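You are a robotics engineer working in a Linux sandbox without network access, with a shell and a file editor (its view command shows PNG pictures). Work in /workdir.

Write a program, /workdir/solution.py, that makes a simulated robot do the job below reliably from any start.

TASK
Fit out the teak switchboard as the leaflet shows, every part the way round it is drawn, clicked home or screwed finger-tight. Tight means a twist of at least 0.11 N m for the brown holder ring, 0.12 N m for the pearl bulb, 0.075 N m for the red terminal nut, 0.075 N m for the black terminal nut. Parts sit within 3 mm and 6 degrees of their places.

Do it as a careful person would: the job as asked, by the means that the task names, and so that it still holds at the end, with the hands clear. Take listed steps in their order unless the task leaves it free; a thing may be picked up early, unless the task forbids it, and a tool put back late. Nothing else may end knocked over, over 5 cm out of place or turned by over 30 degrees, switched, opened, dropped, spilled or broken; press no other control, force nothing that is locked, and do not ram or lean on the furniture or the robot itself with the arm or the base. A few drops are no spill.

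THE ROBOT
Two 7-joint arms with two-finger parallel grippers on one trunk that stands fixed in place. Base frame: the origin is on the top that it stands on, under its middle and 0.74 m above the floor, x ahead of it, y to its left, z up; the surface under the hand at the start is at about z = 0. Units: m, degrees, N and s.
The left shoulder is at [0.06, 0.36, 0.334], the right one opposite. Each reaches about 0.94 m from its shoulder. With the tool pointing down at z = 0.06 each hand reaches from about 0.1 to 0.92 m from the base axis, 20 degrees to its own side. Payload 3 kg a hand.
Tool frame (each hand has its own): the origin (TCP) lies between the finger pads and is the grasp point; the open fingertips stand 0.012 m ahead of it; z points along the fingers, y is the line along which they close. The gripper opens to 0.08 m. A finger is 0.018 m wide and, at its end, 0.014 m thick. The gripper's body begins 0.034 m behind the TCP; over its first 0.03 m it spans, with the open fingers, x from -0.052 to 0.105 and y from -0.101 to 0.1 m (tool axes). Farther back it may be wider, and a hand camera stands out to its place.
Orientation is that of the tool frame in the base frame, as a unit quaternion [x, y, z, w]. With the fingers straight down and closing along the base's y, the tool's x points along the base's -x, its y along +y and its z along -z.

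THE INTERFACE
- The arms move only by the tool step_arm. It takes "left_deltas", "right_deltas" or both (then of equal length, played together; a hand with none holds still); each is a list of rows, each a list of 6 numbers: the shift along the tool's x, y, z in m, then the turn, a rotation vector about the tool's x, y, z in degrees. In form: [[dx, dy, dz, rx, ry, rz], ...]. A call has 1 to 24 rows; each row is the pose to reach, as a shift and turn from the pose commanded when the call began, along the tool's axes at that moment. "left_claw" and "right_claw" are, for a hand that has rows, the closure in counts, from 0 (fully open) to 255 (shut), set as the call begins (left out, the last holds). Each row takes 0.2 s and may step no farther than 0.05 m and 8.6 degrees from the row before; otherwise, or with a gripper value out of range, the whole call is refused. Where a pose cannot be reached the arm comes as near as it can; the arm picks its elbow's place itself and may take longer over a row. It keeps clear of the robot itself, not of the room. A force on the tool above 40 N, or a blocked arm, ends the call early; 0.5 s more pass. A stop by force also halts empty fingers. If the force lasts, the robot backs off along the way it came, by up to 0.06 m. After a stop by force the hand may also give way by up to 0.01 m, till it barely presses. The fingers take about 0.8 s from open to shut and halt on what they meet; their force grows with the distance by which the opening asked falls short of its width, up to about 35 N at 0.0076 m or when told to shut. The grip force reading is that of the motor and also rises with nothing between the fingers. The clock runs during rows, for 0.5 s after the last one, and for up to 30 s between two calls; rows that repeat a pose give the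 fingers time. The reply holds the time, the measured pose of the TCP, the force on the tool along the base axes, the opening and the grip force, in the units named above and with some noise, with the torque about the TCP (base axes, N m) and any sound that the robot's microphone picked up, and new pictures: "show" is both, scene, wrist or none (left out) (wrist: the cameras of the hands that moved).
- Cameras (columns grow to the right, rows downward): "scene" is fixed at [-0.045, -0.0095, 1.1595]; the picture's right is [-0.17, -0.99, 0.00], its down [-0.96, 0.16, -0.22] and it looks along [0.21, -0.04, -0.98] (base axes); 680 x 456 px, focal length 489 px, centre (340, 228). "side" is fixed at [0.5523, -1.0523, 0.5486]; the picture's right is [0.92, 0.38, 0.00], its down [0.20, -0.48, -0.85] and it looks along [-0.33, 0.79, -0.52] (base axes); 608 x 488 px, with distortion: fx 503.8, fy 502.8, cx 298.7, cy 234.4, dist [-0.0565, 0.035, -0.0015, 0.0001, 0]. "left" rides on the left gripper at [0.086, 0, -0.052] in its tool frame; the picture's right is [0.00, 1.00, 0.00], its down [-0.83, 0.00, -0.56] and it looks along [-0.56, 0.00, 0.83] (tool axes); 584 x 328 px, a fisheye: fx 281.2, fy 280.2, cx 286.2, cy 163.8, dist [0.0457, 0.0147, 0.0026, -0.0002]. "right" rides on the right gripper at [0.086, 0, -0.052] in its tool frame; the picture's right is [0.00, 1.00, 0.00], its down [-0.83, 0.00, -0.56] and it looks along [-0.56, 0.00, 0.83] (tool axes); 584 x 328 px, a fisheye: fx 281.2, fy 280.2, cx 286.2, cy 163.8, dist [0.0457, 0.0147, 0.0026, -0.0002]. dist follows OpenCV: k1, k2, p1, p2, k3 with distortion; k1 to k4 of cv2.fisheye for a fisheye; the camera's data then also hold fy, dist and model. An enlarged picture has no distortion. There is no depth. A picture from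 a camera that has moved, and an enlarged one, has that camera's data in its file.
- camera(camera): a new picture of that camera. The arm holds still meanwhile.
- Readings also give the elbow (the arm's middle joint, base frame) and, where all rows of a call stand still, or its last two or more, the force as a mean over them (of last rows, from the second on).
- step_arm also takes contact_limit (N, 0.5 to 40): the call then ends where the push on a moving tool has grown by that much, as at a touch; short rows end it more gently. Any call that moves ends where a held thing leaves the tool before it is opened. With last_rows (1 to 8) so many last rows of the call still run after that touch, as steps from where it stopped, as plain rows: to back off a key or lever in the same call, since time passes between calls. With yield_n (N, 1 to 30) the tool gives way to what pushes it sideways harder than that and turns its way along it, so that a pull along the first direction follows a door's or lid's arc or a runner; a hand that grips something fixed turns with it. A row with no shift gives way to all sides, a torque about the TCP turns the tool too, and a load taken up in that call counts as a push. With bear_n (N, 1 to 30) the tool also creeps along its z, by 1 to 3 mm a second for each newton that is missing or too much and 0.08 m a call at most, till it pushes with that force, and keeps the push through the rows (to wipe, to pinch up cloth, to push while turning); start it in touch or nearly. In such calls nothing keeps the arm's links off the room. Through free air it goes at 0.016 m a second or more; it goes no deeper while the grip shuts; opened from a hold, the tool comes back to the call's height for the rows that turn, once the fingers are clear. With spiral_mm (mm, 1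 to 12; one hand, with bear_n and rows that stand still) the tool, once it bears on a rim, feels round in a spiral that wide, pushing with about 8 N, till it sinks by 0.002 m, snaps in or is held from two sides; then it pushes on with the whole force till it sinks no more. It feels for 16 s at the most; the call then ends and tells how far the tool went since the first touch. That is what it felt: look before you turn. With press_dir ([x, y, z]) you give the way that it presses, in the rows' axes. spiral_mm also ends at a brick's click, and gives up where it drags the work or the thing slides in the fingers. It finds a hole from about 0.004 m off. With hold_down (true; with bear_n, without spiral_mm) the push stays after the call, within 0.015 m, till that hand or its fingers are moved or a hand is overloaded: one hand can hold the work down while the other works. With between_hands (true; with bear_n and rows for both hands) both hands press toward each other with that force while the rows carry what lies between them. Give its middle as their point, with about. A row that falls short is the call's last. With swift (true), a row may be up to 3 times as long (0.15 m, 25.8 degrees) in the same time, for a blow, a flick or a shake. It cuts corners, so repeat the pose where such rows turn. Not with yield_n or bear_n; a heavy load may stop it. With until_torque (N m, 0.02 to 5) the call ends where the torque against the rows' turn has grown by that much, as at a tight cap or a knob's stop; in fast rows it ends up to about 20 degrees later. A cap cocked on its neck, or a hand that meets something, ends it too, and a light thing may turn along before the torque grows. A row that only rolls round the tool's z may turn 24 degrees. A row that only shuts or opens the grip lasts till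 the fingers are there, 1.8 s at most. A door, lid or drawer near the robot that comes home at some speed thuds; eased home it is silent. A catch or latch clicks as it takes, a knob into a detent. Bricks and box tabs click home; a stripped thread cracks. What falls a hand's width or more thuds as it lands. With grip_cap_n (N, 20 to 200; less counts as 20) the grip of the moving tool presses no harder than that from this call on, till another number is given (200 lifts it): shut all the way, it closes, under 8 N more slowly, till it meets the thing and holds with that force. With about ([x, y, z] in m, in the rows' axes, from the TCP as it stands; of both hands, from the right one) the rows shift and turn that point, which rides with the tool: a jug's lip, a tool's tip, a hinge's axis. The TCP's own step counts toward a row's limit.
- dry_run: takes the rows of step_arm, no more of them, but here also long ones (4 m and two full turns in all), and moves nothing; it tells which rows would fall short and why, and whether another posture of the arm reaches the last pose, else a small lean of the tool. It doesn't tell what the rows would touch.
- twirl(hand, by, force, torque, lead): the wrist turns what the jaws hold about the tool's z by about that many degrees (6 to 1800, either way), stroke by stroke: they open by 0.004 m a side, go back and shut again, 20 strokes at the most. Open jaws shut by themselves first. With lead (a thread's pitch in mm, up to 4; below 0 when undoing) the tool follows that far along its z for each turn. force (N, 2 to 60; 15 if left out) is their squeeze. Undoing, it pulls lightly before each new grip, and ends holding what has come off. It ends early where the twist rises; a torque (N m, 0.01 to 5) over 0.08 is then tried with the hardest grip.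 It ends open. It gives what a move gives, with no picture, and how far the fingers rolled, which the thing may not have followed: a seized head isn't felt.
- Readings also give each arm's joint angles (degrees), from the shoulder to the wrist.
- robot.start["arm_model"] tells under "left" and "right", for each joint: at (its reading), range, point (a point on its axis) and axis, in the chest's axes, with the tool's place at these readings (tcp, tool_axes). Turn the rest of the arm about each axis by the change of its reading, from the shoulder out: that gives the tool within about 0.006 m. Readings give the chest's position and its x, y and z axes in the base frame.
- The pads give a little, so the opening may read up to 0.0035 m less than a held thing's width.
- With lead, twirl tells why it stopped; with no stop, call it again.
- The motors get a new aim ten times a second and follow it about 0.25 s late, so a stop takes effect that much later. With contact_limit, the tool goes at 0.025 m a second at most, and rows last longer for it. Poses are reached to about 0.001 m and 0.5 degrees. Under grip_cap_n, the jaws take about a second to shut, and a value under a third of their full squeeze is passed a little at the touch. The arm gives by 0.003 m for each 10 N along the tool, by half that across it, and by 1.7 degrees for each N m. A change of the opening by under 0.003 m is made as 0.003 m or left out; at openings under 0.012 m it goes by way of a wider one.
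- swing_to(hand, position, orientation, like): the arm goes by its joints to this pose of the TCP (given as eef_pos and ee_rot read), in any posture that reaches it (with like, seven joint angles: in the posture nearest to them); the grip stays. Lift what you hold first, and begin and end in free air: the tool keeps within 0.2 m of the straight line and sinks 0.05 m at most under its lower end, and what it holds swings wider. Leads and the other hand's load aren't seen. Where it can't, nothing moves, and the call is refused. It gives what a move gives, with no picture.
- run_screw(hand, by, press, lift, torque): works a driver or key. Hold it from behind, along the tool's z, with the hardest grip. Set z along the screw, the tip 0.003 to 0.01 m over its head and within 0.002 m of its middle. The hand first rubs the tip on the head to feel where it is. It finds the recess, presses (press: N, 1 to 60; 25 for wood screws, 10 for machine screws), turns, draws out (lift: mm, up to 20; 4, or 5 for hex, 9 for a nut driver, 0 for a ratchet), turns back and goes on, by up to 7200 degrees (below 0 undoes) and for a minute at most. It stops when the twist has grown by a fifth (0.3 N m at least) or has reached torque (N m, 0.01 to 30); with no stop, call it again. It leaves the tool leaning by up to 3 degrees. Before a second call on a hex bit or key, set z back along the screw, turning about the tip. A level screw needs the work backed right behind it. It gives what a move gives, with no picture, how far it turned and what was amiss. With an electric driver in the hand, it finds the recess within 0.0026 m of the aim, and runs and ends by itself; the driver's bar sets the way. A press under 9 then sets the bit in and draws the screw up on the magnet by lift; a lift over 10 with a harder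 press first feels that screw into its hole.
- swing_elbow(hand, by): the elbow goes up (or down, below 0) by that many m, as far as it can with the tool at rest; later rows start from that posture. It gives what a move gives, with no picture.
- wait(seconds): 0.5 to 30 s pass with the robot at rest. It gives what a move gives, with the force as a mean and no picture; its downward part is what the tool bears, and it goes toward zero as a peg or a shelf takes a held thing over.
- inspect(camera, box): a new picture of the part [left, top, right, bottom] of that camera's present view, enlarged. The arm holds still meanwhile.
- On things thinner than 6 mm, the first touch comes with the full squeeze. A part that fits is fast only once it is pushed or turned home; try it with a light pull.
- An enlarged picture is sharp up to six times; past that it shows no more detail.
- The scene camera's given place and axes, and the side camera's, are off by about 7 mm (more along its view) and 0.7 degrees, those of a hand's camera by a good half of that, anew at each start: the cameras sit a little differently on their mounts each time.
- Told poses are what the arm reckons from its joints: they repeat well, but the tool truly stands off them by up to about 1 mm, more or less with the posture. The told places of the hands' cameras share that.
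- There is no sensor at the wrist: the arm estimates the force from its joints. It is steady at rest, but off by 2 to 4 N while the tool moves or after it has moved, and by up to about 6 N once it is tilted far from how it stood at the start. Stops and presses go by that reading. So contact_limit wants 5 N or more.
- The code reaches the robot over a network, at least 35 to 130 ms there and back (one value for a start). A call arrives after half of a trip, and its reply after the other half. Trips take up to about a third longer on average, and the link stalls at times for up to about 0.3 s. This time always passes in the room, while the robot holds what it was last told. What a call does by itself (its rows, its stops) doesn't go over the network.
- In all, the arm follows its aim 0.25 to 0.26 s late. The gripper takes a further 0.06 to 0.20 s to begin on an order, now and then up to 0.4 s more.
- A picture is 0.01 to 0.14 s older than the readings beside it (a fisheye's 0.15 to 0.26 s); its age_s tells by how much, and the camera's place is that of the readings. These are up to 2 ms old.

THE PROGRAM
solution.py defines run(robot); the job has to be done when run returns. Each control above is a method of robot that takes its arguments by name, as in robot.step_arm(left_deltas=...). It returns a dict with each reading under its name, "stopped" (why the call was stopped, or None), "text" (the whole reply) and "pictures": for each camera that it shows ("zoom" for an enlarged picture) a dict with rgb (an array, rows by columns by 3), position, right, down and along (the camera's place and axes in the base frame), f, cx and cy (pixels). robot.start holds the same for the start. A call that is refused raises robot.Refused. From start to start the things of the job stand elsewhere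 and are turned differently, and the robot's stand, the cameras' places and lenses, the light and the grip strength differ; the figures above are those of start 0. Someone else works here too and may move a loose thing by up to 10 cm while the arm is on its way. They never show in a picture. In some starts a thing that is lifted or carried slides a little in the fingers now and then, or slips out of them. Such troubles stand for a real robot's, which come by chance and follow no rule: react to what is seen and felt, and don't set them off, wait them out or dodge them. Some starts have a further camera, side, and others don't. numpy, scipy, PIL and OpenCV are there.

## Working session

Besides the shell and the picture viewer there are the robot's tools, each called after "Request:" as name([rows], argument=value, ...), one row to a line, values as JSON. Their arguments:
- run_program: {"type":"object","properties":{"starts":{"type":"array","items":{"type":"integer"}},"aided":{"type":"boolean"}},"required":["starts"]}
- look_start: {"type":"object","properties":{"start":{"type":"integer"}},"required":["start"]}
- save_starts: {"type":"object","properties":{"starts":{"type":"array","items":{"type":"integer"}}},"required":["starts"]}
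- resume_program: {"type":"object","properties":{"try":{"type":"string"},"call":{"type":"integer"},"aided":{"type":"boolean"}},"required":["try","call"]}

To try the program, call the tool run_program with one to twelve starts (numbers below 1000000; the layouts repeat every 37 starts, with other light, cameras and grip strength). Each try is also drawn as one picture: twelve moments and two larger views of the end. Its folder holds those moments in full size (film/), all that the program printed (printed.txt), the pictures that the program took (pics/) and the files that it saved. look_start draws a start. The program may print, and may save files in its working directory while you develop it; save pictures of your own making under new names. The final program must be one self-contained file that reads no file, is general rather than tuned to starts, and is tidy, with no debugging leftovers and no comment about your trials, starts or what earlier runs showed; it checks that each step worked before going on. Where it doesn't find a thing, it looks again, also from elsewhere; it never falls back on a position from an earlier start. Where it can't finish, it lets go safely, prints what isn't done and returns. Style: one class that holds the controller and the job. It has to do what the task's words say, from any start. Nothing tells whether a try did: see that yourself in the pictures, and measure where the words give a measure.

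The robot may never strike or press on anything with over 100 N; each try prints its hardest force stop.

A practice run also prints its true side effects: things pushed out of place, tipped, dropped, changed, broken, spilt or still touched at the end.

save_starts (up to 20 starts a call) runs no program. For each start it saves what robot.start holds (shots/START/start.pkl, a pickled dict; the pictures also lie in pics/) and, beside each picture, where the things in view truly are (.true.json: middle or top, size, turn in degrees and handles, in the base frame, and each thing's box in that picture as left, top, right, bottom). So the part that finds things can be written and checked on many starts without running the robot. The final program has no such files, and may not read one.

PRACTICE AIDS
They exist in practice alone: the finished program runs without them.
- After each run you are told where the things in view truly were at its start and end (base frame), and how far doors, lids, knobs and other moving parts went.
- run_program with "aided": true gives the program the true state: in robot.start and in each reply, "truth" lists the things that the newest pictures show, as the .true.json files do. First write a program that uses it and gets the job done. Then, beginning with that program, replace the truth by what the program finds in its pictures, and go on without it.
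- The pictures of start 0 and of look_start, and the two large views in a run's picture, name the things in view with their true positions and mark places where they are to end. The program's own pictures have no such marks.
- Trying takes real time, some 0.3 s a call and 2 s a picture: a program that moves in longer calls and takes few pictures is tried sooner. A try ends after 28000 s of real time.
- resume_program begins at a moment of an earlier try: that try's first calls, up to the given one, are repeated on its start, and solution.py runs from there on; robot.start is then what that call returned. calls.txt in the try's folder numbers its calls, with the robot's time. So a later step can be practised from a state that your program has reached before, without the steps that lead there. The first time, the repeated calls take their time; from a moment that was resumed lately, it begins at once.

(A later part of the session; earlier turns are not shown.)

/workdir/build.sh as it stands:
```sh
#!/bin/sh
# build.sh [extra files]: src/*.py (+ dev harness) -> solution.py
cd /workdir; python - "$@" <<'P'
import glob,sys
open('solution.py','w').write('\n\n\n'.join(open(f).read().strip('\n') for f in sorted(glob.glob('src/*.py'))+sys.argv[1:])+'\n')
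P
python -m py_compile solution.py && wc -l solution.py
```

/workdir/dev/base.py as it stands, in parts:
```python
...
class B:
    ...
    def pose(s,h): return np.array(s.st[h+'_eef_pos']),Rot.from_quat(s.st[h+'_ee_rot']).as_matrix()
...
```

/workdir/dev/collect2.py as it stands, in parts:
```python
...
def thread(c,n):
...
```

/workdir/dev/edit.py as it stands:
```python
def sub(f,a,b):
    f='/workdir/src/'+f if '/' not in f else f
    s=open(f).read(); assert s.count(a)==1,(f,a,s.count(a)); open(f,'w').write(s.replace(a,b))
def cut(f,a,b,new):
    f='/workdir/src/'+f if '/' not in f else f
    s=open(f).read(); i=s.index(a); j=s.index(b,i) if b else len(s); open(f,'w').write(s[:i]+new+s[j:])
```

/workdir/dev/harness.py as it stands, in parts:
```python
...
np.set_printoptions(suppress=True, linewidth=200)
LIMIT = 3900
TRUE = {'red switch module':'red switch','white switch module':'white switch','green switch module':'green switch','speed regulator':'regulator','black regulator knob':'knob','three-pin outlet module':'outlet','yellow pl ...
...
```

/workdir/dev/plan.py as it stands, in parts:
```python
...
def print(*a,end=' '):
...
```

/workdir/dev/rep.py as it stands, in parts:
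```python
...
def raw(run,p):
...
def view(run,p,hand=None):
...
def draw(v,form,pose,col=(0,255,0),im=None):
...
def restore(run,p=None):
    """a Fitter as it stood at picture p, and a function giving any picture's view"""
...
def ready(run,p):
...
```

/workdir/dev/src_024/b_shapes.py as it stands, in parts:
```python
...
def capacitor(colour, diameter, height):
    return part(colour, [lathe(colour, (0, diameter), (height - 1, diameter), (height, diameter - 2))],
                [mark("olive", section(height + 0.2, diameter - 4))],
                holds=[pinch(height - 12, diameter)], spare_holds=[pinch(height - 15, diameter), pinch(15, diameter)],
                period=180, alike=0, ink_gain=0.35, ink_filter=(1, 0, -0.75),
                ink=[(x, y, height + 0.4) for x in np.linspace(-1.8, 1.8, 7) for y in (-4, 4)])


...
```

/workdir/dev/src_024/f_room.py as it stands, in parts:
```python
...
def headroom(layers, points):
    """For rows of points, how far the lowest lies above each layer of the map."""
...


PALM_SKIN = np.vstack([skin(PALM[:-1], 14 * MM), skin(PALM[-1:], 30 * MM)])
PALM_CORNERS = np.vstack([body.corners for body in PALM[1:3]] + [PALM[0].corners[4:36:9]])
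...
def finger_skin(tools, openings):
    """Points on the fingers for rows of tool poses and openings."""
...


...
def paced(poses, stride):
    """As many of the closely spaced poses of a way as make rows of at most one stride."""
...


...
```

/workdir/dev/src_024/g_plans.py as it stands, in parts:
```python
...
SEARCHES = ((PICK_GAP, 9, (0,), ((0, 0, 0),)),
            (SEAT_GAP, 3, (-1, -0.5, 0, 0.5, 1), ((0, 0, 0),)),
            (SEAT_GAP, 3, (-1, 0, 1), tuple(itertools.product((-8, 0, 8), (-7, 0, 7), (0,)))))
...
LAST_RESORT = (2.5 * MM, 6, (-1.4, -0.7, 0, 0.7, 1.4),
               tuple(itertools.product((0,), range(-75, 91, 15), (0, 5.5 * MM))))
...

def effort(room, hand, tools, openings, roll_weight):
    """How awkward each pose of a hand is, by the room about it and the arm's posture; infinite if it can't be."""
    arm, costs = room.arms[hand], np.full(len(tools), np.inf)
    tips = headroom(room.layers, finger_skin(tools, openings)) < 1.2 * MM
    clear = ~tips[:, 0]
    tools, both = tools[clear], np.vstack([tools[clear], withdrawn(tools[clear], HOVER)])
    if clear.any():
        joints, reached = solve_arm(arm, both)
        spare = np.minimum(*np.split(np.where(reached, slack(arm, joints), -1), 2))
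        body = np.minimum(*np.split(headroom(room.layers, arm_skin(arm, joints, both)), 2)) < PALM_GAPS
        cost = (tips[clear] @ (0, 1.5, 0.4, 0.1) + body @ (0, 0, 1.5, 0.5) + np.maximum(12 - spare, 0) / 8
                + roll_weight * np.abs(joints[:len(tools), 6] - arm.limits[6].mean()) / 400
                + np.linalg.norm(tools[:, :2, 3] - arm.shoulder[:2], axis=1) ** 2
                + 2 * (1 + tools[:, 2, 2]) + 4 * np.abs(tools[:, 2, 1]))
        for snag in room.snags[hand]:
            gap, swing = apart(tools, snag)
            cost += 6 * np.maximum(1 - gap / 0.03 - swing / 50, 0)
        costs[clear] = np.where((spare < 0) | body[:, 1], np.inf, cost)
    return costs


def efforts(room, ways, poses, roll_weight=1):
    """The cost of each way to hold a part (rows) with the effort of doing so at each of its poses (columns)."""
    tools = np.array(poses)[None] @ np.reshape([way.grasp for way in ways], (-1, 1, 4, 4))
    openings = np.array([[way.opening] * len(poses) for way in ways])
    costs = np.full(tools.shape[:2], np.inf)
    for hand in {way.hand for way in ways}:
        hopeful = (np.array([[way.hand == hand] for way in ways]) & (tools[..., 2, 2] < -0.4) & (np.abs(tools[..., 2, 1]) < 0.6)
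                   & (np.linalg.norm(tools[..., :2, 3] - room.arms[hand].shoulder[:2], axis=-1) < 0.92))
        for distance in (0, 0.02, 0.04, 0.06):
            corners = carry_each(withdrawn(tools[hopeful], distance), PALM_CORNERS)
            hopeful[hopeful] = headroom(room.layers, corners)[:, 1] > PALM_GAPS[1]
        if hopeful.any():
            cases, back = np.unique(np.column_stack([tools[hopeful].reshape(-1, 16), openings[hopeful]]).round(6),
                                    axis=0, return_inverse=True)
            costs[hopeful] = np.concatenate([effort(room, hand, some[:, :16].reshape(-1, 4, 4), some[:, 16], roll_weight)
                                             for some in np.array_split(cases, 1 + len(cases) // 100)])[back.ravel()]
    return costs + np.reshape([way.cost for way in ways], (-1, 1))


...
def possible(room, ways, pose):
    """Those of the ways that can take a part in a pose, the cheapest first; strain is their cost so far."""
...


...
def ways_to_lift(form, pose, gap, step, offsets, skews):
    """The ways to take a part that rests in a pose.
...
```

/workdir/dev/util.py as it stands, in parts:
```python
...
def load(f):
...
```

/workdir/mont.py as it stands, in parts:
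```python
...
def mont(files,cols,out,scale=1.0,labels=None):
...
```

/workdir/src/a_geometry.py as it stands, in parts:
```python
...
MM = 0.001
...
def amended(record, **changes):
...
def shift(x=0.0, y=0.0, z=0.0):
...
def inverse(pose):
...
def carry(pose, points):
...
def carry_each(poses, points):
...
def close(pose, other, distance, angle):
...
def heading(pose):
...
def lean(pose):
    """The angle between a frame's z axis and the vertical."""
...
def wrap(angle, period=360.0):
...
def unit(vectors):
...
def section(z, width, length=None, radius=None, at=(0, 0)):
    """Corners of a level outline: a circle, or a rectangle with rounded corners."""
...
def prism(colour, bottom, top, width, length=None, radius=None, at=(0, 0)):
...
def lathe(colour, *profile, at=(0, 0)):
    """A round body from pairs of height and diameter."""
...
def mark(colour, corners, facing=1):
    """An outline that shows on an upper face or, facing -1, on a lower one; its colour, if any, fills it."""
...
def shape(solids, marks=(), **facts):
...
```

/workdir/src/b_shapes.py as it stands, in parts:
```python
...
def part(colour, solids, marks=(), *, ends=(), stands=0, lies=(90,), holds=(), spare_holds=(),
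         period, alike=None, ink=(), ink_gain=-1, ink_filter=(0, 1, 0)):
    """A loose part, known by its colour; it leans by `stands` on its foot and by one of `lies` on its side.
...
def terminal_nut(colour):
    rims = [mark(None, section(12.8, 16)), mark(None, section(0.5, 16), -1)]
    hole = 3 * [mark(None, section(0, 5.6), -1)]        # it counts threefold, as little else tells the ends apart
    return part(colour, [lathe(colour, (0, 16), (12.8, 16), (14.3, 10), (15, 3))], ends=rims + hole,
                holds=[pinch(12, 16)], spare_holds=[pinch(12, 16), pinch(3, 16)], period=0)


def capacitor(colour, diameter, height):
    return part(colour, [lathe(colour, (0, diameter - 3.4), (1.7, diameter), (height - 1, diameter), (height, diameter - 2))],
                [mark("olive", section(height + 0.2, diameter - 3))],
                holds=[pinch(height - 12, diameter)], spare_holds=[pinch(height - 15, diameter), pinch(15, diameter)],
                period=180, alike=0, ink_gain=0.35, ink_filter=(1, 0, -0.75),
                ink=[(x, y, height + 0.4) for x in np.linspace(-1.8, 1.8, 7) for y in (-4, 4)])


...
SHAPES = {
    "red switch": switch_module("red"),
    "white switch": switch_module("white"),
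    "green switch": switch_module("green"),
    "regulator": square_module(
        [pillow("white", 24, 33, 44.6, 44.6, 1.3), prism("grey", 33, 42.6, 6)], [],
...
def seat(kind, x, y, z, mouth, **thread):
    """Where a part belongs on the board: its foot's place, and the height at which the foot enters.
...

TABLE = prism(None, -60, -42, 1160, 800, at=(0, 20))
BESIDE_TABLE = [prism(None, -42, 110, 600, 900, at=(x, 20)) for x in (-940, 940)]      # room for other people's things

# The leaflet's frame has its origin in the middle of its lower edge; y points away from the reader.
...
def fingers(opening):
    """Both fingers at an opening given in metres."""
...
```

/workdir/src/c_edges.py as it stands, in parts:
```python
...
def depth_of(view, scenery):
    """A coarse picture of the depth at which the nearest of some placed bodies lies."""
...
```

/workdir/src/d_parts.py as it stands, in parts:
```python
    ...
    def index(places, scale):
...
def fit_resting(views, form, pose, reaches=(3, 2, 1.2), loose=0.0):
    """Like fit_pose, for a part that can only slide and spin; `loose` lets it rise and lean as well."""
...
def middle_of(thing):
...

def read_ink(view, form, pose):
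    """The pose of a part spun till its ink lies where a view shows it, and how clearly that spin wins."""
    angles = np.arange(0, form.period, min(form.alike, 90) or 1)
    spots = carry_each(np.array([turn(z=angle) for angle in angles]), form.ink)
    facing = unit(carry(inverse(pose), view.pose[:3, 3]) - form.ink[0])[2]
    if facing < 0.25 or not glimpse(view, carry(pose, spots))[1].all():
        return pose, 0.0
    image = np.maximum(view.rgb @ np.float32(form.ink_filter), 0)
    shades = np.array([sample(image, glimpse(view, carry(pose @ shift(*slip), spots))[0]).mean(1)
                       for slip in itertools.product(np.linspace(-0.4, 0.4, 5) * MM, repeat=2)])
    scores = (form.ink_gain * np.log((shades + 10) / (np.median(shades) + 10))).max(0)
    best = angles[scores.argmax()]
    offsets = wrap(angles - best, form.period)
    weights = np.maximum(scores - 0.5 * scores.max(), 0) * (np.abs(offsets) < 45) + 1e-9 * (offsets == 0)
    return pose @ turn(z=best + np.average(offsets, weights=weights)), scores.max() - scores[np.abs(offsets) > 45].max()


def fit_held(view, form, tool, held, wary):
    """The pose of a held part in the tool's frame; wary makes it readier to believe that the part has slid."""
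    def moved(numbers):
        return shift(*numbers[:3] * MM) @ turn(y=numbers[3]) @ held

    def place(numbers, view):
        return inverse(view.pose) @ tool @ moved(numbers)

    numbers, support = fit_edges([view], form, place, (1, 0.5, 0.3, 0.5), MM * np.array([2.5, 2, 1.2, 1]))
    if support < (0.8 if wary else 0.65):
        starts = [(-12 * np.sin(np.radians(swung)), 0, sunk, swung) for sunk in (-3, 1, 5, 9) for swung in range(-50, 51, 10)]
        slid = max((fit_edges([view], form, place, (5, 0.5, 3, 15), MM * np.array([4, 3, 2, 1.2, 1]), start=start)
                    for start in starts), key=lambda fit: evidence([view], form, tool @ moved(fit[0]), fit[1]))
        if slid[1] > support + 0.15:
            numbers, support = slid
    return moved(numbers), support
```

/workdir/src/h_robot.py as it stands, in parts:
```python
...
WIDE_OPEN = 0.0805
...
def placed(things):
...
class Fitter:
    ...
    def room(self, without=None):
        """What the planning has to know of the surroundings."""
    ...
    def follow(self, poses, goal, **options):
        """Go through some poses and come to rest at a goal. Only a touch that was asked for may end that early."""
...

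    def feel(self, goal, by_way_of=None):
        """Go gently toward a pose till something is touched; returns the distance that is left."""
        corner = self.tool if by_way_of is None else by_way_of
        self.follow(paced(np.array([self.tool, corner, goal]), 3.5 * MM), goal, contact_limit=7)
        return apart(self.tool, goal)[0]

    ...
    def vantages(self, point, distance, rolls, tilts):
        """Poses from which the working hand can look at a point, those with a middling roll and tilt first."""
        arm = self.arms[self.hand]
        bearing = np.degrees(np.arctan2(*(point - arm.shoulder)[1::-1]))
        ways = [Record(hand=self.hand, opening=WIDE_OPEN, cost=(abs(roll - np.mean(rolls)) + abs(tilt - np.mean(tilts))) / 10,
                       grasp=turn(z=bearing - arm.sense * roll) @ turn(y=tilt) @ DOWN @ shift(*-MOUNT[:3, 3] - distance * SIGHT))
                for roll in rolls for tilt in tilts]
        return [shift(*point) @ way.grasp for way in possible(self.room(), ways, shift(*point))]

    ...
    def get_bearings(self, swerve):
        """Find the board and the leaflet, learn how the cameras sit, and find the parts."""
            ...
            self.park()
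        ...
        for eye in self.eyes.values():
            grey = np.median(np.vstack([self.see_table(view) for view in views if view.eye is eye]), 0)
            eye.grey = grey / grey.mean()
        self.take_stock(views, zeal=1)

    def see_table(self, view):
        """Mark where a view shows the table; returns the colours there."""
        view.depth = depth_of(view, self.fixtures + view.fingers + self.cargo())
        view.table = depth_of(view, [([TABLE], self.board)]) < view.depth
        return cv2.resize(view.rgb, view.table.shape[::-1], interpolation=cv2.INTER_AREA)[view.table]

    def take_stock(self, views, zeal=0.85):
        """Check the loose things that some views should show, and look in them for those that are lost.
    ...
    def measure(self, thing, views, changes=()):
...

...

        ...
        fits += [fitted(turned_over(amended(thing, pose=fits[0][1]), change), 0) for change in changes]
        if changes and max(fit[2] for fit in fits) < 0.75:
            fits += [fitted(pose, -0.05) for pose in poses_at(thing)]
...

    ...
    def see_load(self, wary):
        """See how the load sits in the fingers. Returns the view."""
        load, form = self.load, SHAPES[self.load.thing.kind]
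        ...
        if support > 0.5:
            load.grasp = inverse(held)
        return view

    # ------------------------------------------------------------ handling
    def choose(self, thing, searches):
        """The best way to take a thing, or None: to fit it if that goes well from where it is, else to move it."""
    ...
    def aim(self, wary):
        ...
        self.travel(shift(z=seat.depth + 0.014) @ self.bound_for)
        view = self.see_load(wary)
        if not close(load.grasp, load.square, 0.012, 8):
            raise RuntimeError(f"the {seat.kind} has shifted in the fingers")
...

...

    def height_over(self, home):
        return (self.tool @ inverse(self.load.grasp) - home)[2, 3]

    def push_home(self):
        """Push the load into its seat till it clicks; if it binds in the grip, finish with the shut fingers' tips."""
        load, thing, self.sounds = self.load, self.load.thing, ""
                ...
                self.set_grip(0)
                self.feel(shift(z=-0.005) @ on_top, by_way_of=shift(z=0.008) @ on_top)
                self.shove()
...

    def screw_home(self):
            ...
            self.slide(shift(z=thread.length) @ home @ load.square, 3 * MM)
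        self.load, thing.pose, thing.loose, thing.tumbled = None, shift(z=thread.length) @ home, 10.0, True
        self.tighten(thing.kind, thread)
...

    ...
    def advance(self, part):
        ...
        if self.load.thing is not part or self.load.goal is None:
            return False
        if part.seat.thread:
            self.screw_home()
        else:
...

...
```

```bash
cd /workdir; python - <<'E'
exec(open('/workdir/dev/edit.py').read())
sub('b_shapes.py','lathe(colour, (0, 16), (12.8, 16)','lathe(colour, (0, 15.6), (0.5, 16), (12.8, 16)')
# gentler feeling
sub('h_robot.py','''    def feel(self, goal, by_way_of=None):
        """Go gently toward a pose till something is touched; returns the distance that is left."""
        corner = self.tool if by_way_of is None else by_way_of
        self.follow(paced(np.array([self.tool, corner, goal]), 3.5 * MM), goal, contact_limit=7)''','''    def feel(self, goal, by_way_of=None, stride=3.5 * MM):
        """Go gently toward a pose till something is touched; returns the distance that is left.

        The hand goes slower near its shoulder, where the arm gives less.
        """
        corner = self.tool if by_way_of is None else by_way_of
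        give = np.clip(np.sum((goal[:3, 3] - self.arms[self.hand].shoulder)[:2] ** 2) / 0.45 ** 2, 0.45, 1)
        self.follow(paced(np.array([self.tool, corner, goal]), give * stride), goal, contact_limit=7)''')
sub('h_robot.py','''                self.feel(shift(z=-0.005) @ on_top, by_way_of=shift(z=0.008) @ on_top)''','''                self.feel(shift(z=-0.004) @ on_top, by_way_of=shift(z=0.008) @ on_top, stride=1.8 * MM)''')
# closing sweep
sub('g_plans.py','''def effort(room, hand, tools, openings, roll_weight):
    """How awkward each pose of a hand is, by the room about it and the arm's posture; infinite if it can't be."""''','''def effort(room, hand, tools, openings, widths, roll_weight):
    """How awkward each pose of a hand is, by the room about it and the arm's posture; infinite if it can't be.

    The fingers have to be able to close from their opening to a width.
    """''')
sub('g_plans.py','''    clear = ~tips[:, 0]
''','''    clear = ~tips[:, 0] & (headroom(room.layers, finger_skin(tools, widths + 2 * MM))[:, 0] > 0)
''')
sub('g_plans.py','''    openings = np.array([[way.opening] * len(poses) for way in ways])''','''    grips = np.array([[(way.opening, way.width)] * len(poses) for way in ways])''')
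sub('g_plans.py','openings[hopeful]','grips[hopeful]')
sub('g_plans.py','some[:, 16], roll_weight)','*some[:, 16:].T, roll_weight)')
# held checks
sub('h_robot.py','''        """See how the load sits in the fingers. Returns the view."""''','''        """See how the load sits in the fingers. Returns the view, and whether that shows it plainly."""''')
sub('h_robot.py','''            load.grasp = inverse(held)
        return view
''','''            load.grasp = inverse(held)
        return view, support > 0.55
''')
sub('h_robot.py','''        view = self.see_load(wary)
        if not close(load.grasp, load.square, 0.012, 8):''','''        view, plain = self.see_load(wary)
        if not plain or not close(load.grasp, load.square, 0.012, 8):''')
sub('h_robot.py','''    def height_over(self, home):
        return (self.tool @ inverse(self.load.grasp) - home)[2, 3]
''','''    def height_over(self, home):
        """How far the load is above a pose; infinite if it has strayed aside."""
        *aside, height = (self.tool @ inverse(self.load.grasp) - home)[:3, 3]
        return height if np.hypot(*aside) < 5.5 * MM else np.inf
''')
sub('h_robot.py','''        self.load, thing.pose, thing.loose, thing.tumbled = None, shift(z=thread.length) @ home, 10.0, True''','''        self.load, thing.pose, thing.loose = None, shift(z=thread.length) @ home, 10.0''')
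sub('h_robot.py','''            return False
        if part.seat.thread:''','''            return False
        part.tumbled = True
        if part.seat.thread:''')
E
OMP_NUM_THREADS=1 python dev/t_nuts.py; sed -n 44,60p runs/024_start383/log.txt | cut -c1-200; grep -n "effort(" dev/*.py | grep -v sol_ | head
cat > /tmp/g.py <<'E'
exec(open('/workdir/dev/rep.py').read())
F,V=ready('024_start383',56); v=V(56); t=F.parts[1]; F.hand=v.l['hand']
F.readings={**F.readings,F.hand+'_eef_pos':v.l['tool'][:3,3],F.hand+'_ee_rot':Rotation.from_matrix(v.l['tool'][:3,:3]).as_quat()}; F.shortfall=lambda p:0
print(v.l['tool'],v.l['opening'],t.pose)
w=F.choose(t,SEARCHES); print(w and (w.hand,w.cost,w.strain,w.width,w.opening,t.pose@w.grasp))
ims=[]
for p in (55,56):
    v=V(p); im=draw(v,SHAPES[t.kind],t.pose); draw(v,SHAPES['red switch'],F.parts[0].pose,(255,255,0),im)
    if w:
        f=shape([amended(b,colour='x') for b in fingers(w.width)[::2]]); draw(v,f,t.pose@w.grasp,(255,0,255),im)
    ims.append(im)
mont(ims,2,'/workdir/v/a.png',1.0,['55','56'])
E
python /tmp/g.py
```

```text
019_start25 130 (0,1) ['BAD90', 'BAD90'] 1.0
024_start380 104 (-1,1) ['BAD90', 'BAD90'] 1.0
024_start391 121 (0,-1) ['BAD0', 'ok'] 0.98
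bad 5
[229 p53 359s] hunt 61s white switch:0.67@[ 286 -136   52]/87
[229 p53 359s] PICK white switch left move 9.0 cpu 95
   rest [-0.4  1.5] 84 0.88
   rest [-6.5  1.1] 74 0.38
   rest [0.5 0.1] 91 0.66
   rest [-5.5  3.7] 94 0.44
[244 p55 420s]   measured 
   rest [-0.  -1.7] 84 0.72
[259 p56 452s]   measured 
   rest [ 0.7 -0.7] 85 0.77
[259 p56 452s]   measured 
[262 p56 458s]    step_arm  the force on the tool passed its limit at 43 N (the readings are from after the stop) []  [ 289.5 -118.2   62.6] 44.0
Setback: the right hand did not get through: stopped in row 4 (right hand): the force on the tool passed its limit at 43 N (the readings are from after the stop); the commanded pose is now the measure
   held [ 0.1  0.2 -0.4] -0.2 0.87
[267 p58 466s]   load 
[269 p58 471s]    step_arm  the force on the tool changed by as much as was asked []  [456.2  47.3  35.3] 44.0
[269 p58 471s]   let go [454.3  45.3   0. ] off [-0.6  0.4  2. ] [  18   54   30   87  -15   79 -156]
dev/exp_base.py:17:                T = np.array(T); T = T[effort(room, hand, T, np.full(len(T), .03), 0) < np.inf]
[[ 0.01 -1.    0.01  0.29]
 [-0.67 -0.01 -0.74 -0.1 ]
 [ 0.74  0.   -0.67  0.08]
 [ 0.    0.    0.    1.  ]] 0.0551 [[ 0.    1.   -0.01  0.29]
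 [-0.1   0.01  1.   -0.15]
 [ 1.   -0.    0.1   0.05]
 [ 0.    0.    0.    1.  ]]
('right', np.float64(7.160945636029517), np.float64(0.9387942963528294), 0.040600000000000004, 0.05160000000000001, array([[ 0.01, -1.  ,  0.  ,  0.29],
       [-0.93, -0.01, -0.36, -0.14],
       [ 0.36,  0.  , -0.93,  0.06],
       [ 0.  ,  0.  ,  0.  ,  1.  ]]))
```

View /workdir/v/a.png

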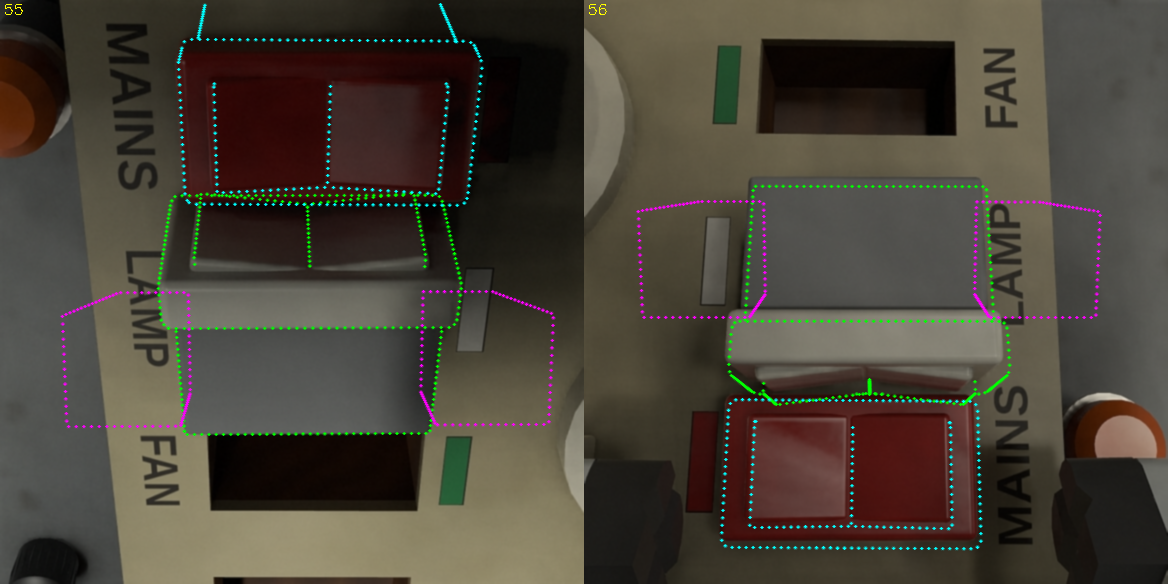

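```bash
cd /workdir; python - <<'E'
exec(open('/workdir/dev/edit.py').read())
sub('b_shapes.py','lathe(colour, (0, 15.6), (0.5, 16), (12.8, 16)','lathe(colour, (0, 16), (12.8, 16)')
sub('h_robot.py','max(fit[2] for fit in fits) < 0.75','max(fit[2] for fit in fits) < 0.8')
sub('b_shapes.py','''TABLE = prism(None, -60, -42, 1160, 800, at=(0, 20))
''','''TABLE = prism(None, -60, -42, 1160, 800, at=(0, 20))
WIDER_TABLE = prism(None, -60, -42, 1280, 800, at=(0, 20))                              # with the rims of the side tables
''')
sub('h_robot.py','def see_table(self, view):','def see_table(self, view, table=TABLE):')
sub('h_robot.py','[([TABLE], self.board)]','[([table], self.board)]')
sub('h_robot.py','''            self.see_table(view)
            study''','''            self.see_table(view, WIDER_TABLE if zeal > 1 else TABLE)
            study''')
E
export OMP_NUM_THREADS=1; python dev/t_nuts.py
cat > /tmp/g.py <<'E'
exec(open('/workdir/dev/rep.py').read()); import time
F,V=ready('024_start380',155); views=[V(p) for p in range(140,156)]; v=views[-1]; t=F.parts[9]; F.hand=v.l['hand']
F.readings={**F.readings,F.hand+'_eef_pos':v.l['tool'][:3,3],F.hand+'_ee_rot':Rotation.from_matrix(v.l['tool'][:3,:3]).as_quat()}; F.shortfall=lambda p:0
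F.take_stock(views,1.15); print(t.lost,middle_of(t),lean(t.pose))
for S in (SEARCHES,[LAST_RESORT]):
    t0=time.time(); w=F.choose(t,S); print(w and (w.hand,w.cost,w.strain,w.width,w.opening,t.pose@w.grasp),time.time()-t0)
E
python /tmp/g.py; cat dev/t_ink.py | head -30
```

```text
019_start25 130 (0,1) ['BAD90', 'BAD90'] 0.73
bad 2
False [0.44 0.49 0.01] 90.0000001324394
None 0.5103366374969482
None 0.8985929489135742
exec(open('/workdir/dev/rep.py').read())
src=open('/workdir/dev/harness.py').read(); exec(src[src.index('TRUE ='):src.index('def mm')])
if not os.path.exists('/tmp/ink.pkl'):
  D=[]
  for f in sorted(glob.glob('/workdir/runs/0*/looks.pkl')):
    run=f.split('/')[3]
    if run[:3] not in('016','019','021'): continue
    F,V=restore(run,22); kind=None; ps=[]
    for l in open(f'/workdir/runs/{run}/log.txt'):
        m=re.match(r'\[\d+ p(\d+) \d+s\] PICK (.*) (left|right) ',l)
        if m: kind=m[2]; ps=[]
        m=re.match(r'\[\d+ p(\d+) \d+s\] +measured',l)
        if m and int(m[1]) not in ps: ps.append(int(m[1]))
        if 'took' in l and kind in('knob','grey capacitor') and len(ps)==2:
            vs=[V(p) for p in ps]; poses=[]
            t=[t for t in vs[1].l['things'] if t.kind==kind][0]; T=[u for u in vs[1].l['truth'] if TRUE.get(u['name'],u['name'])==kind]
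            if not T or T[0]['tilt']>3 or lean(t.pose)>5: continue
            for v in vs: v.depth=depth_of(v,v.fingers); poses.append(fit_resting([v],SHAPES[kind],t.pose,(5,4,3,2,1.2,1))[0]); del v.l
            D.append((run,ps,kind,vs,poses,T[0]['yaw']))
  pickle.dump(D,open('/tmp/ink.pkl','wb'))
D=pickle.load(open('/tmp/ink.pkl','rb'))
def new(view,form,pose,r):
    offs=[shift(x*MM,y*MM) for x in np.linspace(-r,r,5) for y in np.linspace(-r,r,5)]
    return max((read_ink([view],form,pose@o) for o in offs),key=lambda a:a[1])
for kind in('knob','grey capacitor'):
    form=SHAPES[kind]
    for name,fn in(('old',lambda v,p:read_ink([v],form,p)),('.3',lambda v,p:new(v,form,p,.3)),('.6',lambda v,p:new(v,form,p,.6))):
        R=np.array([[(wrap(heading(r[0])-yaw,form.period),r[1]) for r in map(fn,vs,poses)] for _,_,k,vs,poses,yaw in D if k==kind]); E=R[...,0]; E=np.column_stack([E,E.mean(1)])
        print(kind,name,len(E),'rms',np.sqrt((E**2).mean(0)),'max',np.abs(E).max(0),'clear min',R[...,1].min(0))
```

```bash
cd /workdir; export OMP_NUM_THREADS=1; cat >> /tmp/g.py <<'E'
print(carry(inverse(F.board),middle_of(t))*1e3, t.pose)
room=F.room(without=t)
for s in (*SEARCHES,LAST_RESORT):
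    W=ways_to_lift(SHAPES[t.kind],t.pose,*s); T=np.array([t.pose@w.grasp for w in W]); O=np.array([w.opening for w in W])
    print(len(W),len(possible(room,W,t.pose)),(headroom(room.layers,finger_skin(T,O))[:,0]>.0012).sum(),(headroom(room.layers,carry_each(T,PALM_CORNERS))[:,1]>.003).sum(),(headroom(room.layers,carry_each(T,PALM_SKIN))[:,1]>.003).sum())
E
python /tmp/g.py; cat > /tmp/h.py <<'E'
exec(open('/workdir/dev/rep.py').read())
D=pickle.load(open('/tmp/ink.pkl','rb')); new=SHAPES['grey capacitor']
old=amended(new,solids=[lathe('grey',(0,27),(49,27),(50,25))],marks=[mark('o',section(50.2,23))])
for form in (old,new):
    R=[]
    for run,ps,k,vs,poses,yaw in D:
        if k!='grey capacitor': continue
        p,s=fit_resting(vs[:1],form,poses[0],(5,4,3,2,1.2,1)); r=read_ink(vs[0],form,p); R.append((wrap(heading(r[0])-yaw,180),r[1],s))
    R=np.array(R); print(len(R),R[:,0].std(),np.abs(R[:,0]).max(),np.sort(R[:,1])[:4],R[:,2].mean())
E
python /tmp/h.py
```

```text
False [0.44 0.49 0.01] 90.0000001324394
None 0.5097451210021973
None 0.8805639743804932
[-620.06  105.87  -33.8 ] [[-0.84  0.    0.54  0.43]
 [ 0.54  0.    0.84  0.48]
 [-0.    1.   -0.    0.01]
 [ 0.    0.    0.    1.  ]]
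180 0 0 0 0
2700 0 160 0 0
6788 0 404 0 0
20160 0 2116 2 2Traceback (most recent call last):
  File "/tmp/h.py", line 6, in <module>
    for run,ps,k,vs,poses,yaw in D:
        ^^^^^^^^^^^^^^^^^^^^^
ValueError: too many values to unpack (expected 6)
```

```bash
cd /workdir; export OMP_NUM_THREADS=1; grep -n "append" dev/inkdata.py | cut -c1-250; tail -5 dev/inkdata.py | cut -c1-250
```

```text
22:            out.append(dict(run=run,p=l['p'],kind=t.kind,pose=pose,far=q[2],vp=v.pose,grey=l['eye'].grey,yaw=T[0]['yaw'] if T else None))
            pose,s=fit_resting([v],f,t.pose,(5,4,3,2,1.2,1))
            if s<0.5: continue
            T=[x for x in l['truth'] if x['name']==TR.get(t.kind) and np.linalg.norm(x['centre']-carry(pose,f.middle))<0.01 and x['tilt']<5]
            out.append(dict(run=run,p=l['p'],kind=t.kind,pose=pose,far=q[2],vp=v.pose,grey=l['eye'].grey,yaw=T[0]['yaw'] if T else None))
pickle.dump(out,open('/tmp/ink.pkl','wb')); print(len(out))
```

```bash
cd /workdir; export OMP_NUM_THREADS=1; cat > /tmp/h.py <<'E'
exec(open('/workdir/dev/rep.py').read())
D=pickle.load(open('/tmp/ink.pkl','rb'))
for kind,d,h in (('grey capacitor',27,50),('blue capacitor',30,56)):
  new=SHAPES[kind]; old=amended(new,solids=[lathe('grey',(0,d),(h-1,d),(h,d-2))],marks=[mark('o',section(h+.2,d-4))]); A=[]
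  for form in (old,new):
    R=[]
    for o in D:
        if o['kind']!=kind: continue
        v=raw(o['run'],o['p']); v.pose=o['vp']
        p,s=fit_resting([v],form,shift(.001,.001)@o['pose'],(5,4,3,2,1.2,1)); r=read_ink(v,form,p); R.append((wrap(heading(r[0])-o['yaw'],180) if o['yaw'] is not None else np.nan,r[1],s,heading(r[0])))
    R=np.array(R); A.append(R); print(kind,len(R),np.nanstd(R[:,0]),np.nanmax(np.abs(R[:,0])),np.sort(R[:,1])[:6],np.median(R[:,1]),R[:,2].mean())
  print(np.sort(np.abs(wrap(A[0][:,3]-A[1][:,3],180)))[-6:])
E
python /tmp/h.py 2>&1 | grep -v Warn
```

```text
  var = nanvar(a, axis=axis, dtype=dtype, out=out, ddof=ddof,
  R=np.array(R); A.append(R); print(kind,len(R),np.nanstd(R[:,0]),np.nanmax(np.abs(R[:,0])),np.sort(R[:,1])[:6],np.median(R[:,1]),R[:,2].mean())
grey capacitor 120 0.6946997560706897 3.6114768224221905 [0.08 0.15 0.16 0.16 0.17 0.18] 0.26264967024326324 0.8902983557975105
grey capacitor 120 2.507657294259956 15.854264855163251 [0.07 0.08 0.08 0.09 0.11 0.12] 0.23641319572925568 0.7732342559706896
[ 4.62  5.22  5.68  6.22  7.99 15.83]
blue capacitor 115 nan nan [0.   0.   0.13 0.16 0.17 0.17] 0.24133378267288208 0.9171643717852572
blue capacitor 115 nan nan [0.   0.   0.06 0.16 0.18 0.18] 0.23935166001319885 0.8197535492869942
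[ 1.01  1.11  1.23  1.6   2.76 10.34]
```

```bash
cd /workdir; export OMP_NUM_THREADS=1; cat > /tmp/h.py <<'E'
exec(open('/workdir/dev/rep.py').read())
D=pickle.load(open('/tmp/ink.pkl','rb'))
kind,d,h=(('grey capacitor',27,50),('blue capacitor',30,56))[int(sys.argv[1])]
D=[o for o in D if o['kind']==kind]
for o in D: o['v']=raw(o['run'],o['p']); o['v'].pose=o['vp']
for ch,m,mz in ((.01,4,.2),(1,4,.2),(1.5,4,.2),(.01,3,.2),(1,3.5,.2),(1,4,.6),(1,3.5,.5)):
    form=amended(SHAPES[kind],solids=[lathe('c',(0,d-2*ch),(ch,d),(h-1,d),(h,d-2))],marks=[mark('o',section(h+mz,d-m))]); R=[]
    for o in D:
        v=o['v']; p,s=fit_resting([v],form,shift(.001,.001)@o['pose'],(5,4,3,2,1.2,1)); r=read_ink(v,form,p)
        if o['yaw'] is None: o['yaw']=heading(r[0])
        R.append((wrap(heading(r[0])-o['yaw'],180),r[1],s,heading(r[0])))
    R=np.array(R); print(kind,ch,m,mz,R[:,0].std().round(2),np.sort(np.abs(R[:,0]))[-3:],np.sort(R[:,1])[:5],np.median(R[:,1]).round(2),R[:,2].mean().round(3))
E
python /tmp/h.py 0 > /tmp/o1 & python /tmp/h.py 1 > /tmp/o2; wait; cat /tmp/o1 /tmp/o2
```

```text
grey capacitor 0.01 4 0.2 0.6 [1.45 1.76 3.61] [0.08 0.15 0.16 0.16 0.17] 0.26 0.891
grey capacitor 1 4 0.2 0.6 [1.45 1.76 3.55] [0.08 0.15 0.17 0.17 0.17] 0.26 0.891
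grey capacitor 1.5 4 0.2 1.38 [ 1.69  3.48 13.7 ] [0.08 0.15 0.16 0.17 0.17] 0.26 0.875
grey capacitor 0.01 3 0.2 2.36 [ 6.34 13.24 15.51] [0.03 0.08 0.08 0.08 0.09] 0.24 0.772
grey capacitor 1 3.5 0.2 0.98 [2.55 3.32 6.97] [0.07 0.14 0.15 0.17 0.17] 0.26 0.842
grey capacitor 1 4 0.6 0.72 [2.21 2.34 3.59] [0.09 0.15 0.16 0.16 0.17] 0.25 0.899
grey capacitor 1 3.5 0.5 2.68 [ 7.1  12.69 19.27] [0.04 0.04 0.05 0.06 0.07] 0.25 0.824
blue capacitor 0.01 4 0.2 0.0 [0. 0. 0.] [0.   0.   0.13 0.16 0.17] 0.24 0.917
blue capacitor 1 4 0.2 0.14 [0.17 0.23 1.4 ] [0.   0.   0.12 0.17 0.17] 0.24 0.92
blue capacitor 1.5 4 0.2 0.31 [0.21 0.4  3.29] [0.   0.   0.1  0.16 0.17] 0.24 0.915
blue capacitor 0.01 3 0.2 0.38 [0.93 1.02 3.4 ] [0.   0.   0.12 0.17 0.17] 0.24 0.858
blue capacitor 1 3.5 0.2 0.15 [0.45 0.69 1.22] [0.   0.   0.13 0.17 0.17] 0.24 0.9
blue capacitor 1 4 0.6 1.9 [ 0.43  1.52 20.36] [0.   0.   0.05 0.16 0.17] 0.24 0.93
blue capacitor 1 3.5 0.5 0.99 [1.19 3.71 9.87] [0.   0.   0.06 0.16 0.17] 0.24 0.893
```

```bash
cd /workdir; export OMP_NUM_THREADS=1; python - <<'E'
exec(open('/workdir/dev/edit.py').read())
sub('b_shapes.py','(0, diameter - 3.4), (1.7, diameter)','(0, diameter - 2), (1, diameter)')
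sub('b_shapes.py','section(height + 0.2, diameter - 3)','section(height + 0.2, diameter - 4)')
E
cat > /tmp/h.py <<'E'
exec(open('/workdir/dev/rep.py').read())
src=open('/workdir/src/d_parts.py').read(); src=src[src.index('def read_ink'):src.index('def fit_held')]
A=pickle.load(open('/tmp/ink.pkl','rb'))
for kind in sorted({o['kind'] for o in A})[int(sys.argv[1])::2]:
  D=[o for o in A if o['kind']==kind]; form=SHAPES[kind]
  for o in D:
    o['v']=raw(o['run'],o['p']); o['v'].pose=o['vp']; o['pose']=fit_resting([o['v']],form,o['pose'],(2,1.2,1))[0]
    if o['yaw'] is None: o['yaw']=heading(read_ink(o['v'],form,o['pose'])[0])
  for sl in ('-0.4, 0.4, 5','-0.75, 0.75, 7'):
    exec(src.replace('-0.4, 0.4, 5',sl))
    for e in (0,.6):
        rng=np.random.default_rng(0); R=[]
        for o in D:
            r=read_ink(o['v'],form,shift(*e*MM*unit(rng.normal(size=2)))@o['pose']); R.append((wrap(heading(r[0])-o['yaw'],form.period),r[1]))
        R=np.array(R); g=R[:,1]>.06; print(kind,sl,e,len(R),g.sum(),R[g,0].std().round(2),np.sort(np.abs(R[g,0]))[-3:],np.sort(R[:,1])[:5],np.median(R[:,1]).round(2))
E
python /tmp/h.py 0 > /tmp/o1 & python /tmp/h.py 1 > /tmp/o2; wait; cat /tmp/o1 /tmp/o2
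```

```text
blue capacitor -0.4, 0.4, 5 0 115 113 0.0 [0. 0. 0.] [0.   0.   0.12 0.17 0.17] 0.24
blue capacitor -0.4, 0.4, 5 0.6 115 113 0.62 [1.09 3.66 4.2 ] [0.   0.   0.08 0.16 0.17] 0.24
blue capacitor -0.75, 0.75, 7 0 115 113 0.29 [0.57 0.66 2.67] [0.   0.   0.12 0.17 0.17] 0.24
blue capacitor -0.75, 0.75, 7 0.6 115 113 0.29 [0.58 0.88 2.19] [0.   0.   0.13 0.15 0.17] 0.24
knob -0.4, 0.4, 5 0 130 127 3.01 [12.8  13.94 14.13] [0.   0.   0.03 0.1  0.16] 0.41
knob -0.4, 0.4, 5 0.6 130 127 4.71 [ 8.98  9.51 11.71] [0.   0.   0.02 0.07 0.18] 0.38
knob -0.75, 0.75, 7 0 130 127 2.6 [11.   11.6  11.71] [0.   0.   0.03 0.1  0.18] 0.4
knob -0.75, 0.75, 7 0.6 130 126 4.19 [ 8.24  8.43 10.39] [0.   0.   0.03 0.05 0.16] 0.38
grey capacitor -0.4, 0.4, 5 0 120 120 0.6 [1.45 1.75 3.54] [0.08 0.15 0.17 0.17 0.17] 0.26
grey capacitor -0.4, 0.4, 5 0.6 120 119 1.5 [5.41 7.33 8.33] [0.01 0.09 0.11 0.13 0.15] 0.25
grey capacitor -0.75, 0.75, 7 0 120 120 0.7 [1.74 2.09 3.98] [0.14 0.15 0.16 0.17 0.17] 0.26
grey capacitor -0.75, 0.75, 7 0.6 120 119 0.76 [1.71 1.81 4.79] [0.02 0.15 0.17 0.17 0.18] 0.26
```

```bash
cd /workdir; export OMP_NUM_THREADS=1; cat > /tmp/i.py <<'E'
exec(open('/workdir/dev/rep.py').read())
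src=open('/workdir/src/d_parts.py').read(); src=src[src.index('def read_ink'):src.index('def fit_held')]
exec(src.replace('-0.4, 0.4, 5','-0.75, 0.75, 7').replace('def read_ink','def read2'))
R={}
for run in sorted(os.listdir('/workdir/runs')):
    if run[:3] not in ('023','024'): continue
    F,V=restore(run,30); L=open(f'/workdir/runs/{run}/log.txt').read().split('\n')
    for i,l in enumerate(L):
        m=re.match(r'\[\d+ p(\d+) \d+s\] PICK (.*) (left|right) ',l)
        if m: kind=m[2]
        m=re.match(r'\[\d+ p(\d+) \d+s\] +measured',l)
        if m and 'ink' in L[i+1]:
            v=V(int(m[1])); t=[t for t in v.l['things'] if t.kind==kind][0]; f=SHAPES[kind]
            if lean(t.pose)>20: continue
            v.depth=depth_of(v,F.fixtures+v.fingers+placed([u for u in v.l['things'] if u is not t])); P=fit_resting([v],f,t.pose,(5,4,3,2,1.2,1),t.loose)[0]
            a,b=read_ink(v,f,P),read2(v,f,P); o=SHAPES['outlet']
            R.setdefault(kind,[]).append((wrap(heading(a[0])-heading(b[0]),f.period),a[1],b[1],read_ink(v,o,P)[1],read2(v,o,P)[1]))
for k,r in R.items(): r=np.array(r); print(k,len(r),np.sort(np.abs(r[:,0]))[-3:],np.sort(r[:,1])[:3],np.sort(r[:,2])[:3],'as outlet',r[:,3:].min(0),r[:,3:].max(0))
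for o in pickle.load(open('/tmp/ink.pkl','rb')):
    if o['kind']=='knob' and o['yaw'] is not None:
        v=raw(o['run'],o['p']); v.pose=o['vp']; f=SHAPES['knob']; r=read2(v,f,fit_resting([v],f,o['pose'],(2,1.2,1))[0]); e=wrap(heading(r[0])-o['yaw'])
        if abs(e)>4: print(o['run'],o['p'],round(e),round(r[1],2),round(o['far'],3))
E
python /tmp/i.py
```

```text
regulator 38 [0. 0. 0.] [0.12 0.17 0.18] [0.11 0.16 0.17] as outlet [0. 0.] [0.12 0.15]
outlet 35 [0. 0. 0.] [0.79 0.8  0.8 ] [0.75 0.77 0.77] as outlet [0.79 0.75] [2.05 1.99]
grey capacitor 28 [0.23 0.5  0.51] [0.18 0.18 0.19] [0.18 0.18 0.19] as outlet [0. 0.] [0.26 0.24]
blue capacitor 31 [0.42 0.52 2.72] [0.12 0.17 0.17] [0.13 0.17 0.17] as outlet [0. 0.] [0.21 0.22]
tester 23 [0. 0. 0.] [0.51 0.76 0.81] [0.47 0.72 0.78] as outlet [0. 0.] [0.21 0.21]
knob 32 [0.45 0.49 0.61] [0.23 0.23 0.23] [0.23 0.23 0.23] as outlet [0. 0.] [0.37 0.39]
016_start13 135 -4 0.33 0.035
016_start31 160 -4 0.43 0.036
016_start34 128 12 0.21 0.1
016_start7 95 -4 0.27 0.037
019_start11 128 70 0.0 0.122
019_start16 374 -11 0.27 0.098
019_start16 375 -6 0.5 0.036
019_start26 258 9 0.44 0.089
019_start26 259 43 0.03 0.037
021_start55 105 12 0.19 0.041
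021_start65 88 -7 0.23 0.098
021_start72 96 5 0.38 0.035
```

```bash
cd /workdir; export OMP_NUM_THREADS=1; sed -i 's/np.linspace(-0.4, 0.4, 5)/np.linspace(-0.75, 0.75, 7)/' src/d_parts.py; sed -i 's/^LIMIT = 3900/LIMIT = 4300/' dev/harness.py; ./build.sh dev/harness.py; awk 'length>130' solution.py; cd /tmp; mkdir -p s1 s2; (cd s1; for n in 18 26 28 30; do python /workdir/dev/sim.py $n 2>&1 | tail -3 | cut -c1-250; grep -c Setback log.txt; done > ../o1) & (cd s2; for n in 23 27 29 31; do python /workdir/dev/sim.py $n 2>&1 | tail -3 | cut -c1-250; grep -c Setback log.txt; done > ../o2); wait; cat o1 o2
```

```text
2025 solution.py
TRUE = {'red switch module':'red switch','white switch module':'white switch','green switch module':'green switch','speed regulator':'regulator','black regulator knob':'knob','three-pin outlet module':'outlet','yellow plug-in tester':'tester','porcelain fuse carrier':'fuse carrier','brown holder ring':'holder ring','pearl bulb':'bulb','red terminal nut':'red nut','black terminal nut':'black nut','grey test capacitor':'grey capacitor'}
spy('fit_held', lambda r, v, f, t, h, w: print('   held', mm((r[0] @ inverse(h))[:3, 3]), rotation_vector(r[0] @ inverse(h))[1].round(1), round(r[1], 2)))
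spy('fit_resting', lambda r, v, f, p, re=(0,), lo=0: print('   rest', mm((r[0] - p)[:2, 3]), round(lean(r[0])), round(r[1], 2)) if re[-1] == 1 else 0)
            self.say('  ', control, 'bear' * ('bear_n' in k), (r['stopped'] or '').split('hand): ')[-1][:130].split('; the comm')[0], heard, r.get('fingers rolled', ''), mm(self.tool[:3, 3]), mm(self.opening))
            self.say('  SHORT', control, len(k[self.hand + '_deltas']), self.hand, np.int32(mm(self.tool[:3, 3])), np.int32(self.readings[self.hand + '_joint angles']), ' '.join(l for l in r['text'].split('\n') if 'short' in l or control == 'dry_run')[:700])
        with open('looks.pkl', 'ab') as f: pickle.dump(dict(p=self.pics, n=self.n, hand=self.hand, tool=self.tool, opening=self.opening, eye=v.eye, load=self.load, things=self.things, truth=self.truth, board=self.board), f)
        with open('states.pkl', 'ab') as f: pickle.dump({k: v for k, v in vars(self).items() if k not in ('robot', 'readings', 'relief', 't0')}, f)
        return f"err {mm(p - t['centre'])} yaw {wrap(heading(thing.pose if pose is None else pose) - t['yaw'], SHAPES[thing.kind].period or 1):.0f} tilt {t['tilt']}"
        if lost: self.say('hunt', f'{time.process_time() - t:.0f}s', *(f"{a.kind}:" + (f"{b.merit:.2f}@{np.int32(mm(middle_of(b)))}/{lean(b.pose):.0f}" if b else 'NONE') for a, b in zip(lost, r)))
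        self.say('PICK', thing.kind, way.hand, 'fit' if way.goal is not None else 'move', round(way.cost, 1), 'cpu', round(time.process_time()))
        super().pick(thing, way, searches); self.say('  took', self.hand, mm(self.opening), 'lean', round(180 - lean(self.tool)), np.int32(self.readings[self.hand + '_joint angles']))
        r = super().see_load(wary); self.say('  load', self.error(self.load.thing, self.tool @ inverse(self.load.grasp))); return r
        self.say('  let go', mm(pose[:3, 3]), 'off', mm((self.tool @ inverse(self.load.grasp) - pose)[:3, 3]), np.int32(self.readings[self.hand + '_joint angles'])); super().let_go(pose, gap)
        print('real', round(time.time() - F.t0), 'cpu', round(time.process_time()), 'MB', resource.getrusage(0).ru_maxrss // 1024); sys.stdout = out
    grips = np.array([[(way.opening, way.width)] * len(poses) for way in ways])
                                     ^^^^^^^^^
AttributeError: 'types.SimpleNamespace' object has no attribute 'width'
    grips = np.array([[(way.opening, way.width)] * len(poses) for way in ways])
                                     ^^^^^^^^^
AttributeError: 'types.SimpleNamespace' object has no attribute 'width'
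    grips = np.array([[(way.opening, way.width)] * len(poses) for way in ways])
                                     ^^^^^^^^^
AttributeError: 'types.SimpleNamespace' object has no attribute 'width'
    grips = np.array([[(way.opening, way.width)] * len(poses) for way in ways])
                                     ^^^^^^^^^
AttributeError: 'types.SimpleNamespace' object has no attribute 'width'
    grips = np.array([[(way.opening, way.width)] * len(poses) for way in ways])
                                     ^^^^^^^^^
AttributeError: 'types.SimpleNamespace' object has no attribute 'width'
    grips = np.array([[(way.opening, way.width)] * len(poses) for way in ways])
                                     ^^^^^^^^^
AttributeError: 'types.SimpleNamespace' object has no attribute 'width'
    grips = np.array([[(way.opening, way.width)] * len(poses) for way in ways])
                                     ^^^^^^^^^
AttributeError: 'types.SimpleNamespace' object has no attribute 'width'
    grips = np.array([[(way.opening, way.width)] * len(poses) for way in ways])
                                     ^^^^^^^^^
AttributeError: 'types.SimpleNamespace' object has no attribute 'width'
grep: log.txt: No such file or directory
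grep: log.txt: No such file or directory
grep: log.txt: No such file or directory
grep: log.txt: No such file or directory
grep: log.txt: No such file or directory
grep: log.txt: No such file or directory
grep: log.txt: No such file or directory
grep: log.txt: No such file or directory
```

```bash
cd /workdir; export OMP_NUM_THREADS=1; python - <<'E'
exec(open('/workdir/dev/edit.py').read())
sub('h_robot.py','''Record(hand=self.hand, opening=WIDE_OPEN, cost=(abs''','''Record(hand=self.hand, opening=WIDE_OPEN, width=WIDE_OPEN,
                       cost=(abs''')
E
./build.sh dev/harness.py; cd /tmp; (cd s1; for n in 18 26 28 30 32 34; do python /workdir/dev/sim.py $n > l$n 2>&1; tail -2 l$n | cut -c1-200; grep Setback l$n | cut -c1-150; grep -c "PICK.*move" l$n; done > ../o1) & (cd s2; for n in 23 27 29 31 33 35; do python /workdir/dev/sim.py $n > l$n 2>&1; tail -2 l$n | cut -c1-200; grep Setback l$n | cut -c1-150; grep -c "PICK.*move" l$n; done > ../o2); wait; cat o1 o2
```

```text
2026 solution.py
The switchboard is fitted out.
sim 1403 real 68 pics 122 MB 266 left []
6
The switchboard is fitted out.
sim 1311 real 55 pics 132 MB 213 left []
9
The switchboard is fitted out.
sim 1308 real 48 pics 123 MB 218 left []
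8
The switchboard is fitted out.
sim 1330 real 45 pics 122 MB 214 left []
7
The switchboard is fitted out.
sim 1257 real 47 pics 122 MB 224 left []
6
The switchboard is fitted out.
sim 1374 real 55 pics 137 MB 257 left []
9
The switchboard is fitted out.
sim 1509 real 77 pics 147 MB 212 left []
11
The switchboard is fitted out.
sim 1240 real 50 pics 127 MB 216 left []
7
The switchboard is fitted out.
sim 1304 real 45 pics 117 MB 213 left []
4
The switchboard is fitted out.
sim 1244 real 49 pics 122 MB 257 left []
7
The switchboard is fitted out.
sim 1321 real 46 pics 122 MB 216 left []
6
The switchboard is fitted out.
sim 1296 real 47 pics 112 MB 214 left []
5
```

```bash
cd /workdir; cp -r src dev/src_025
```

```text
(no output)
```

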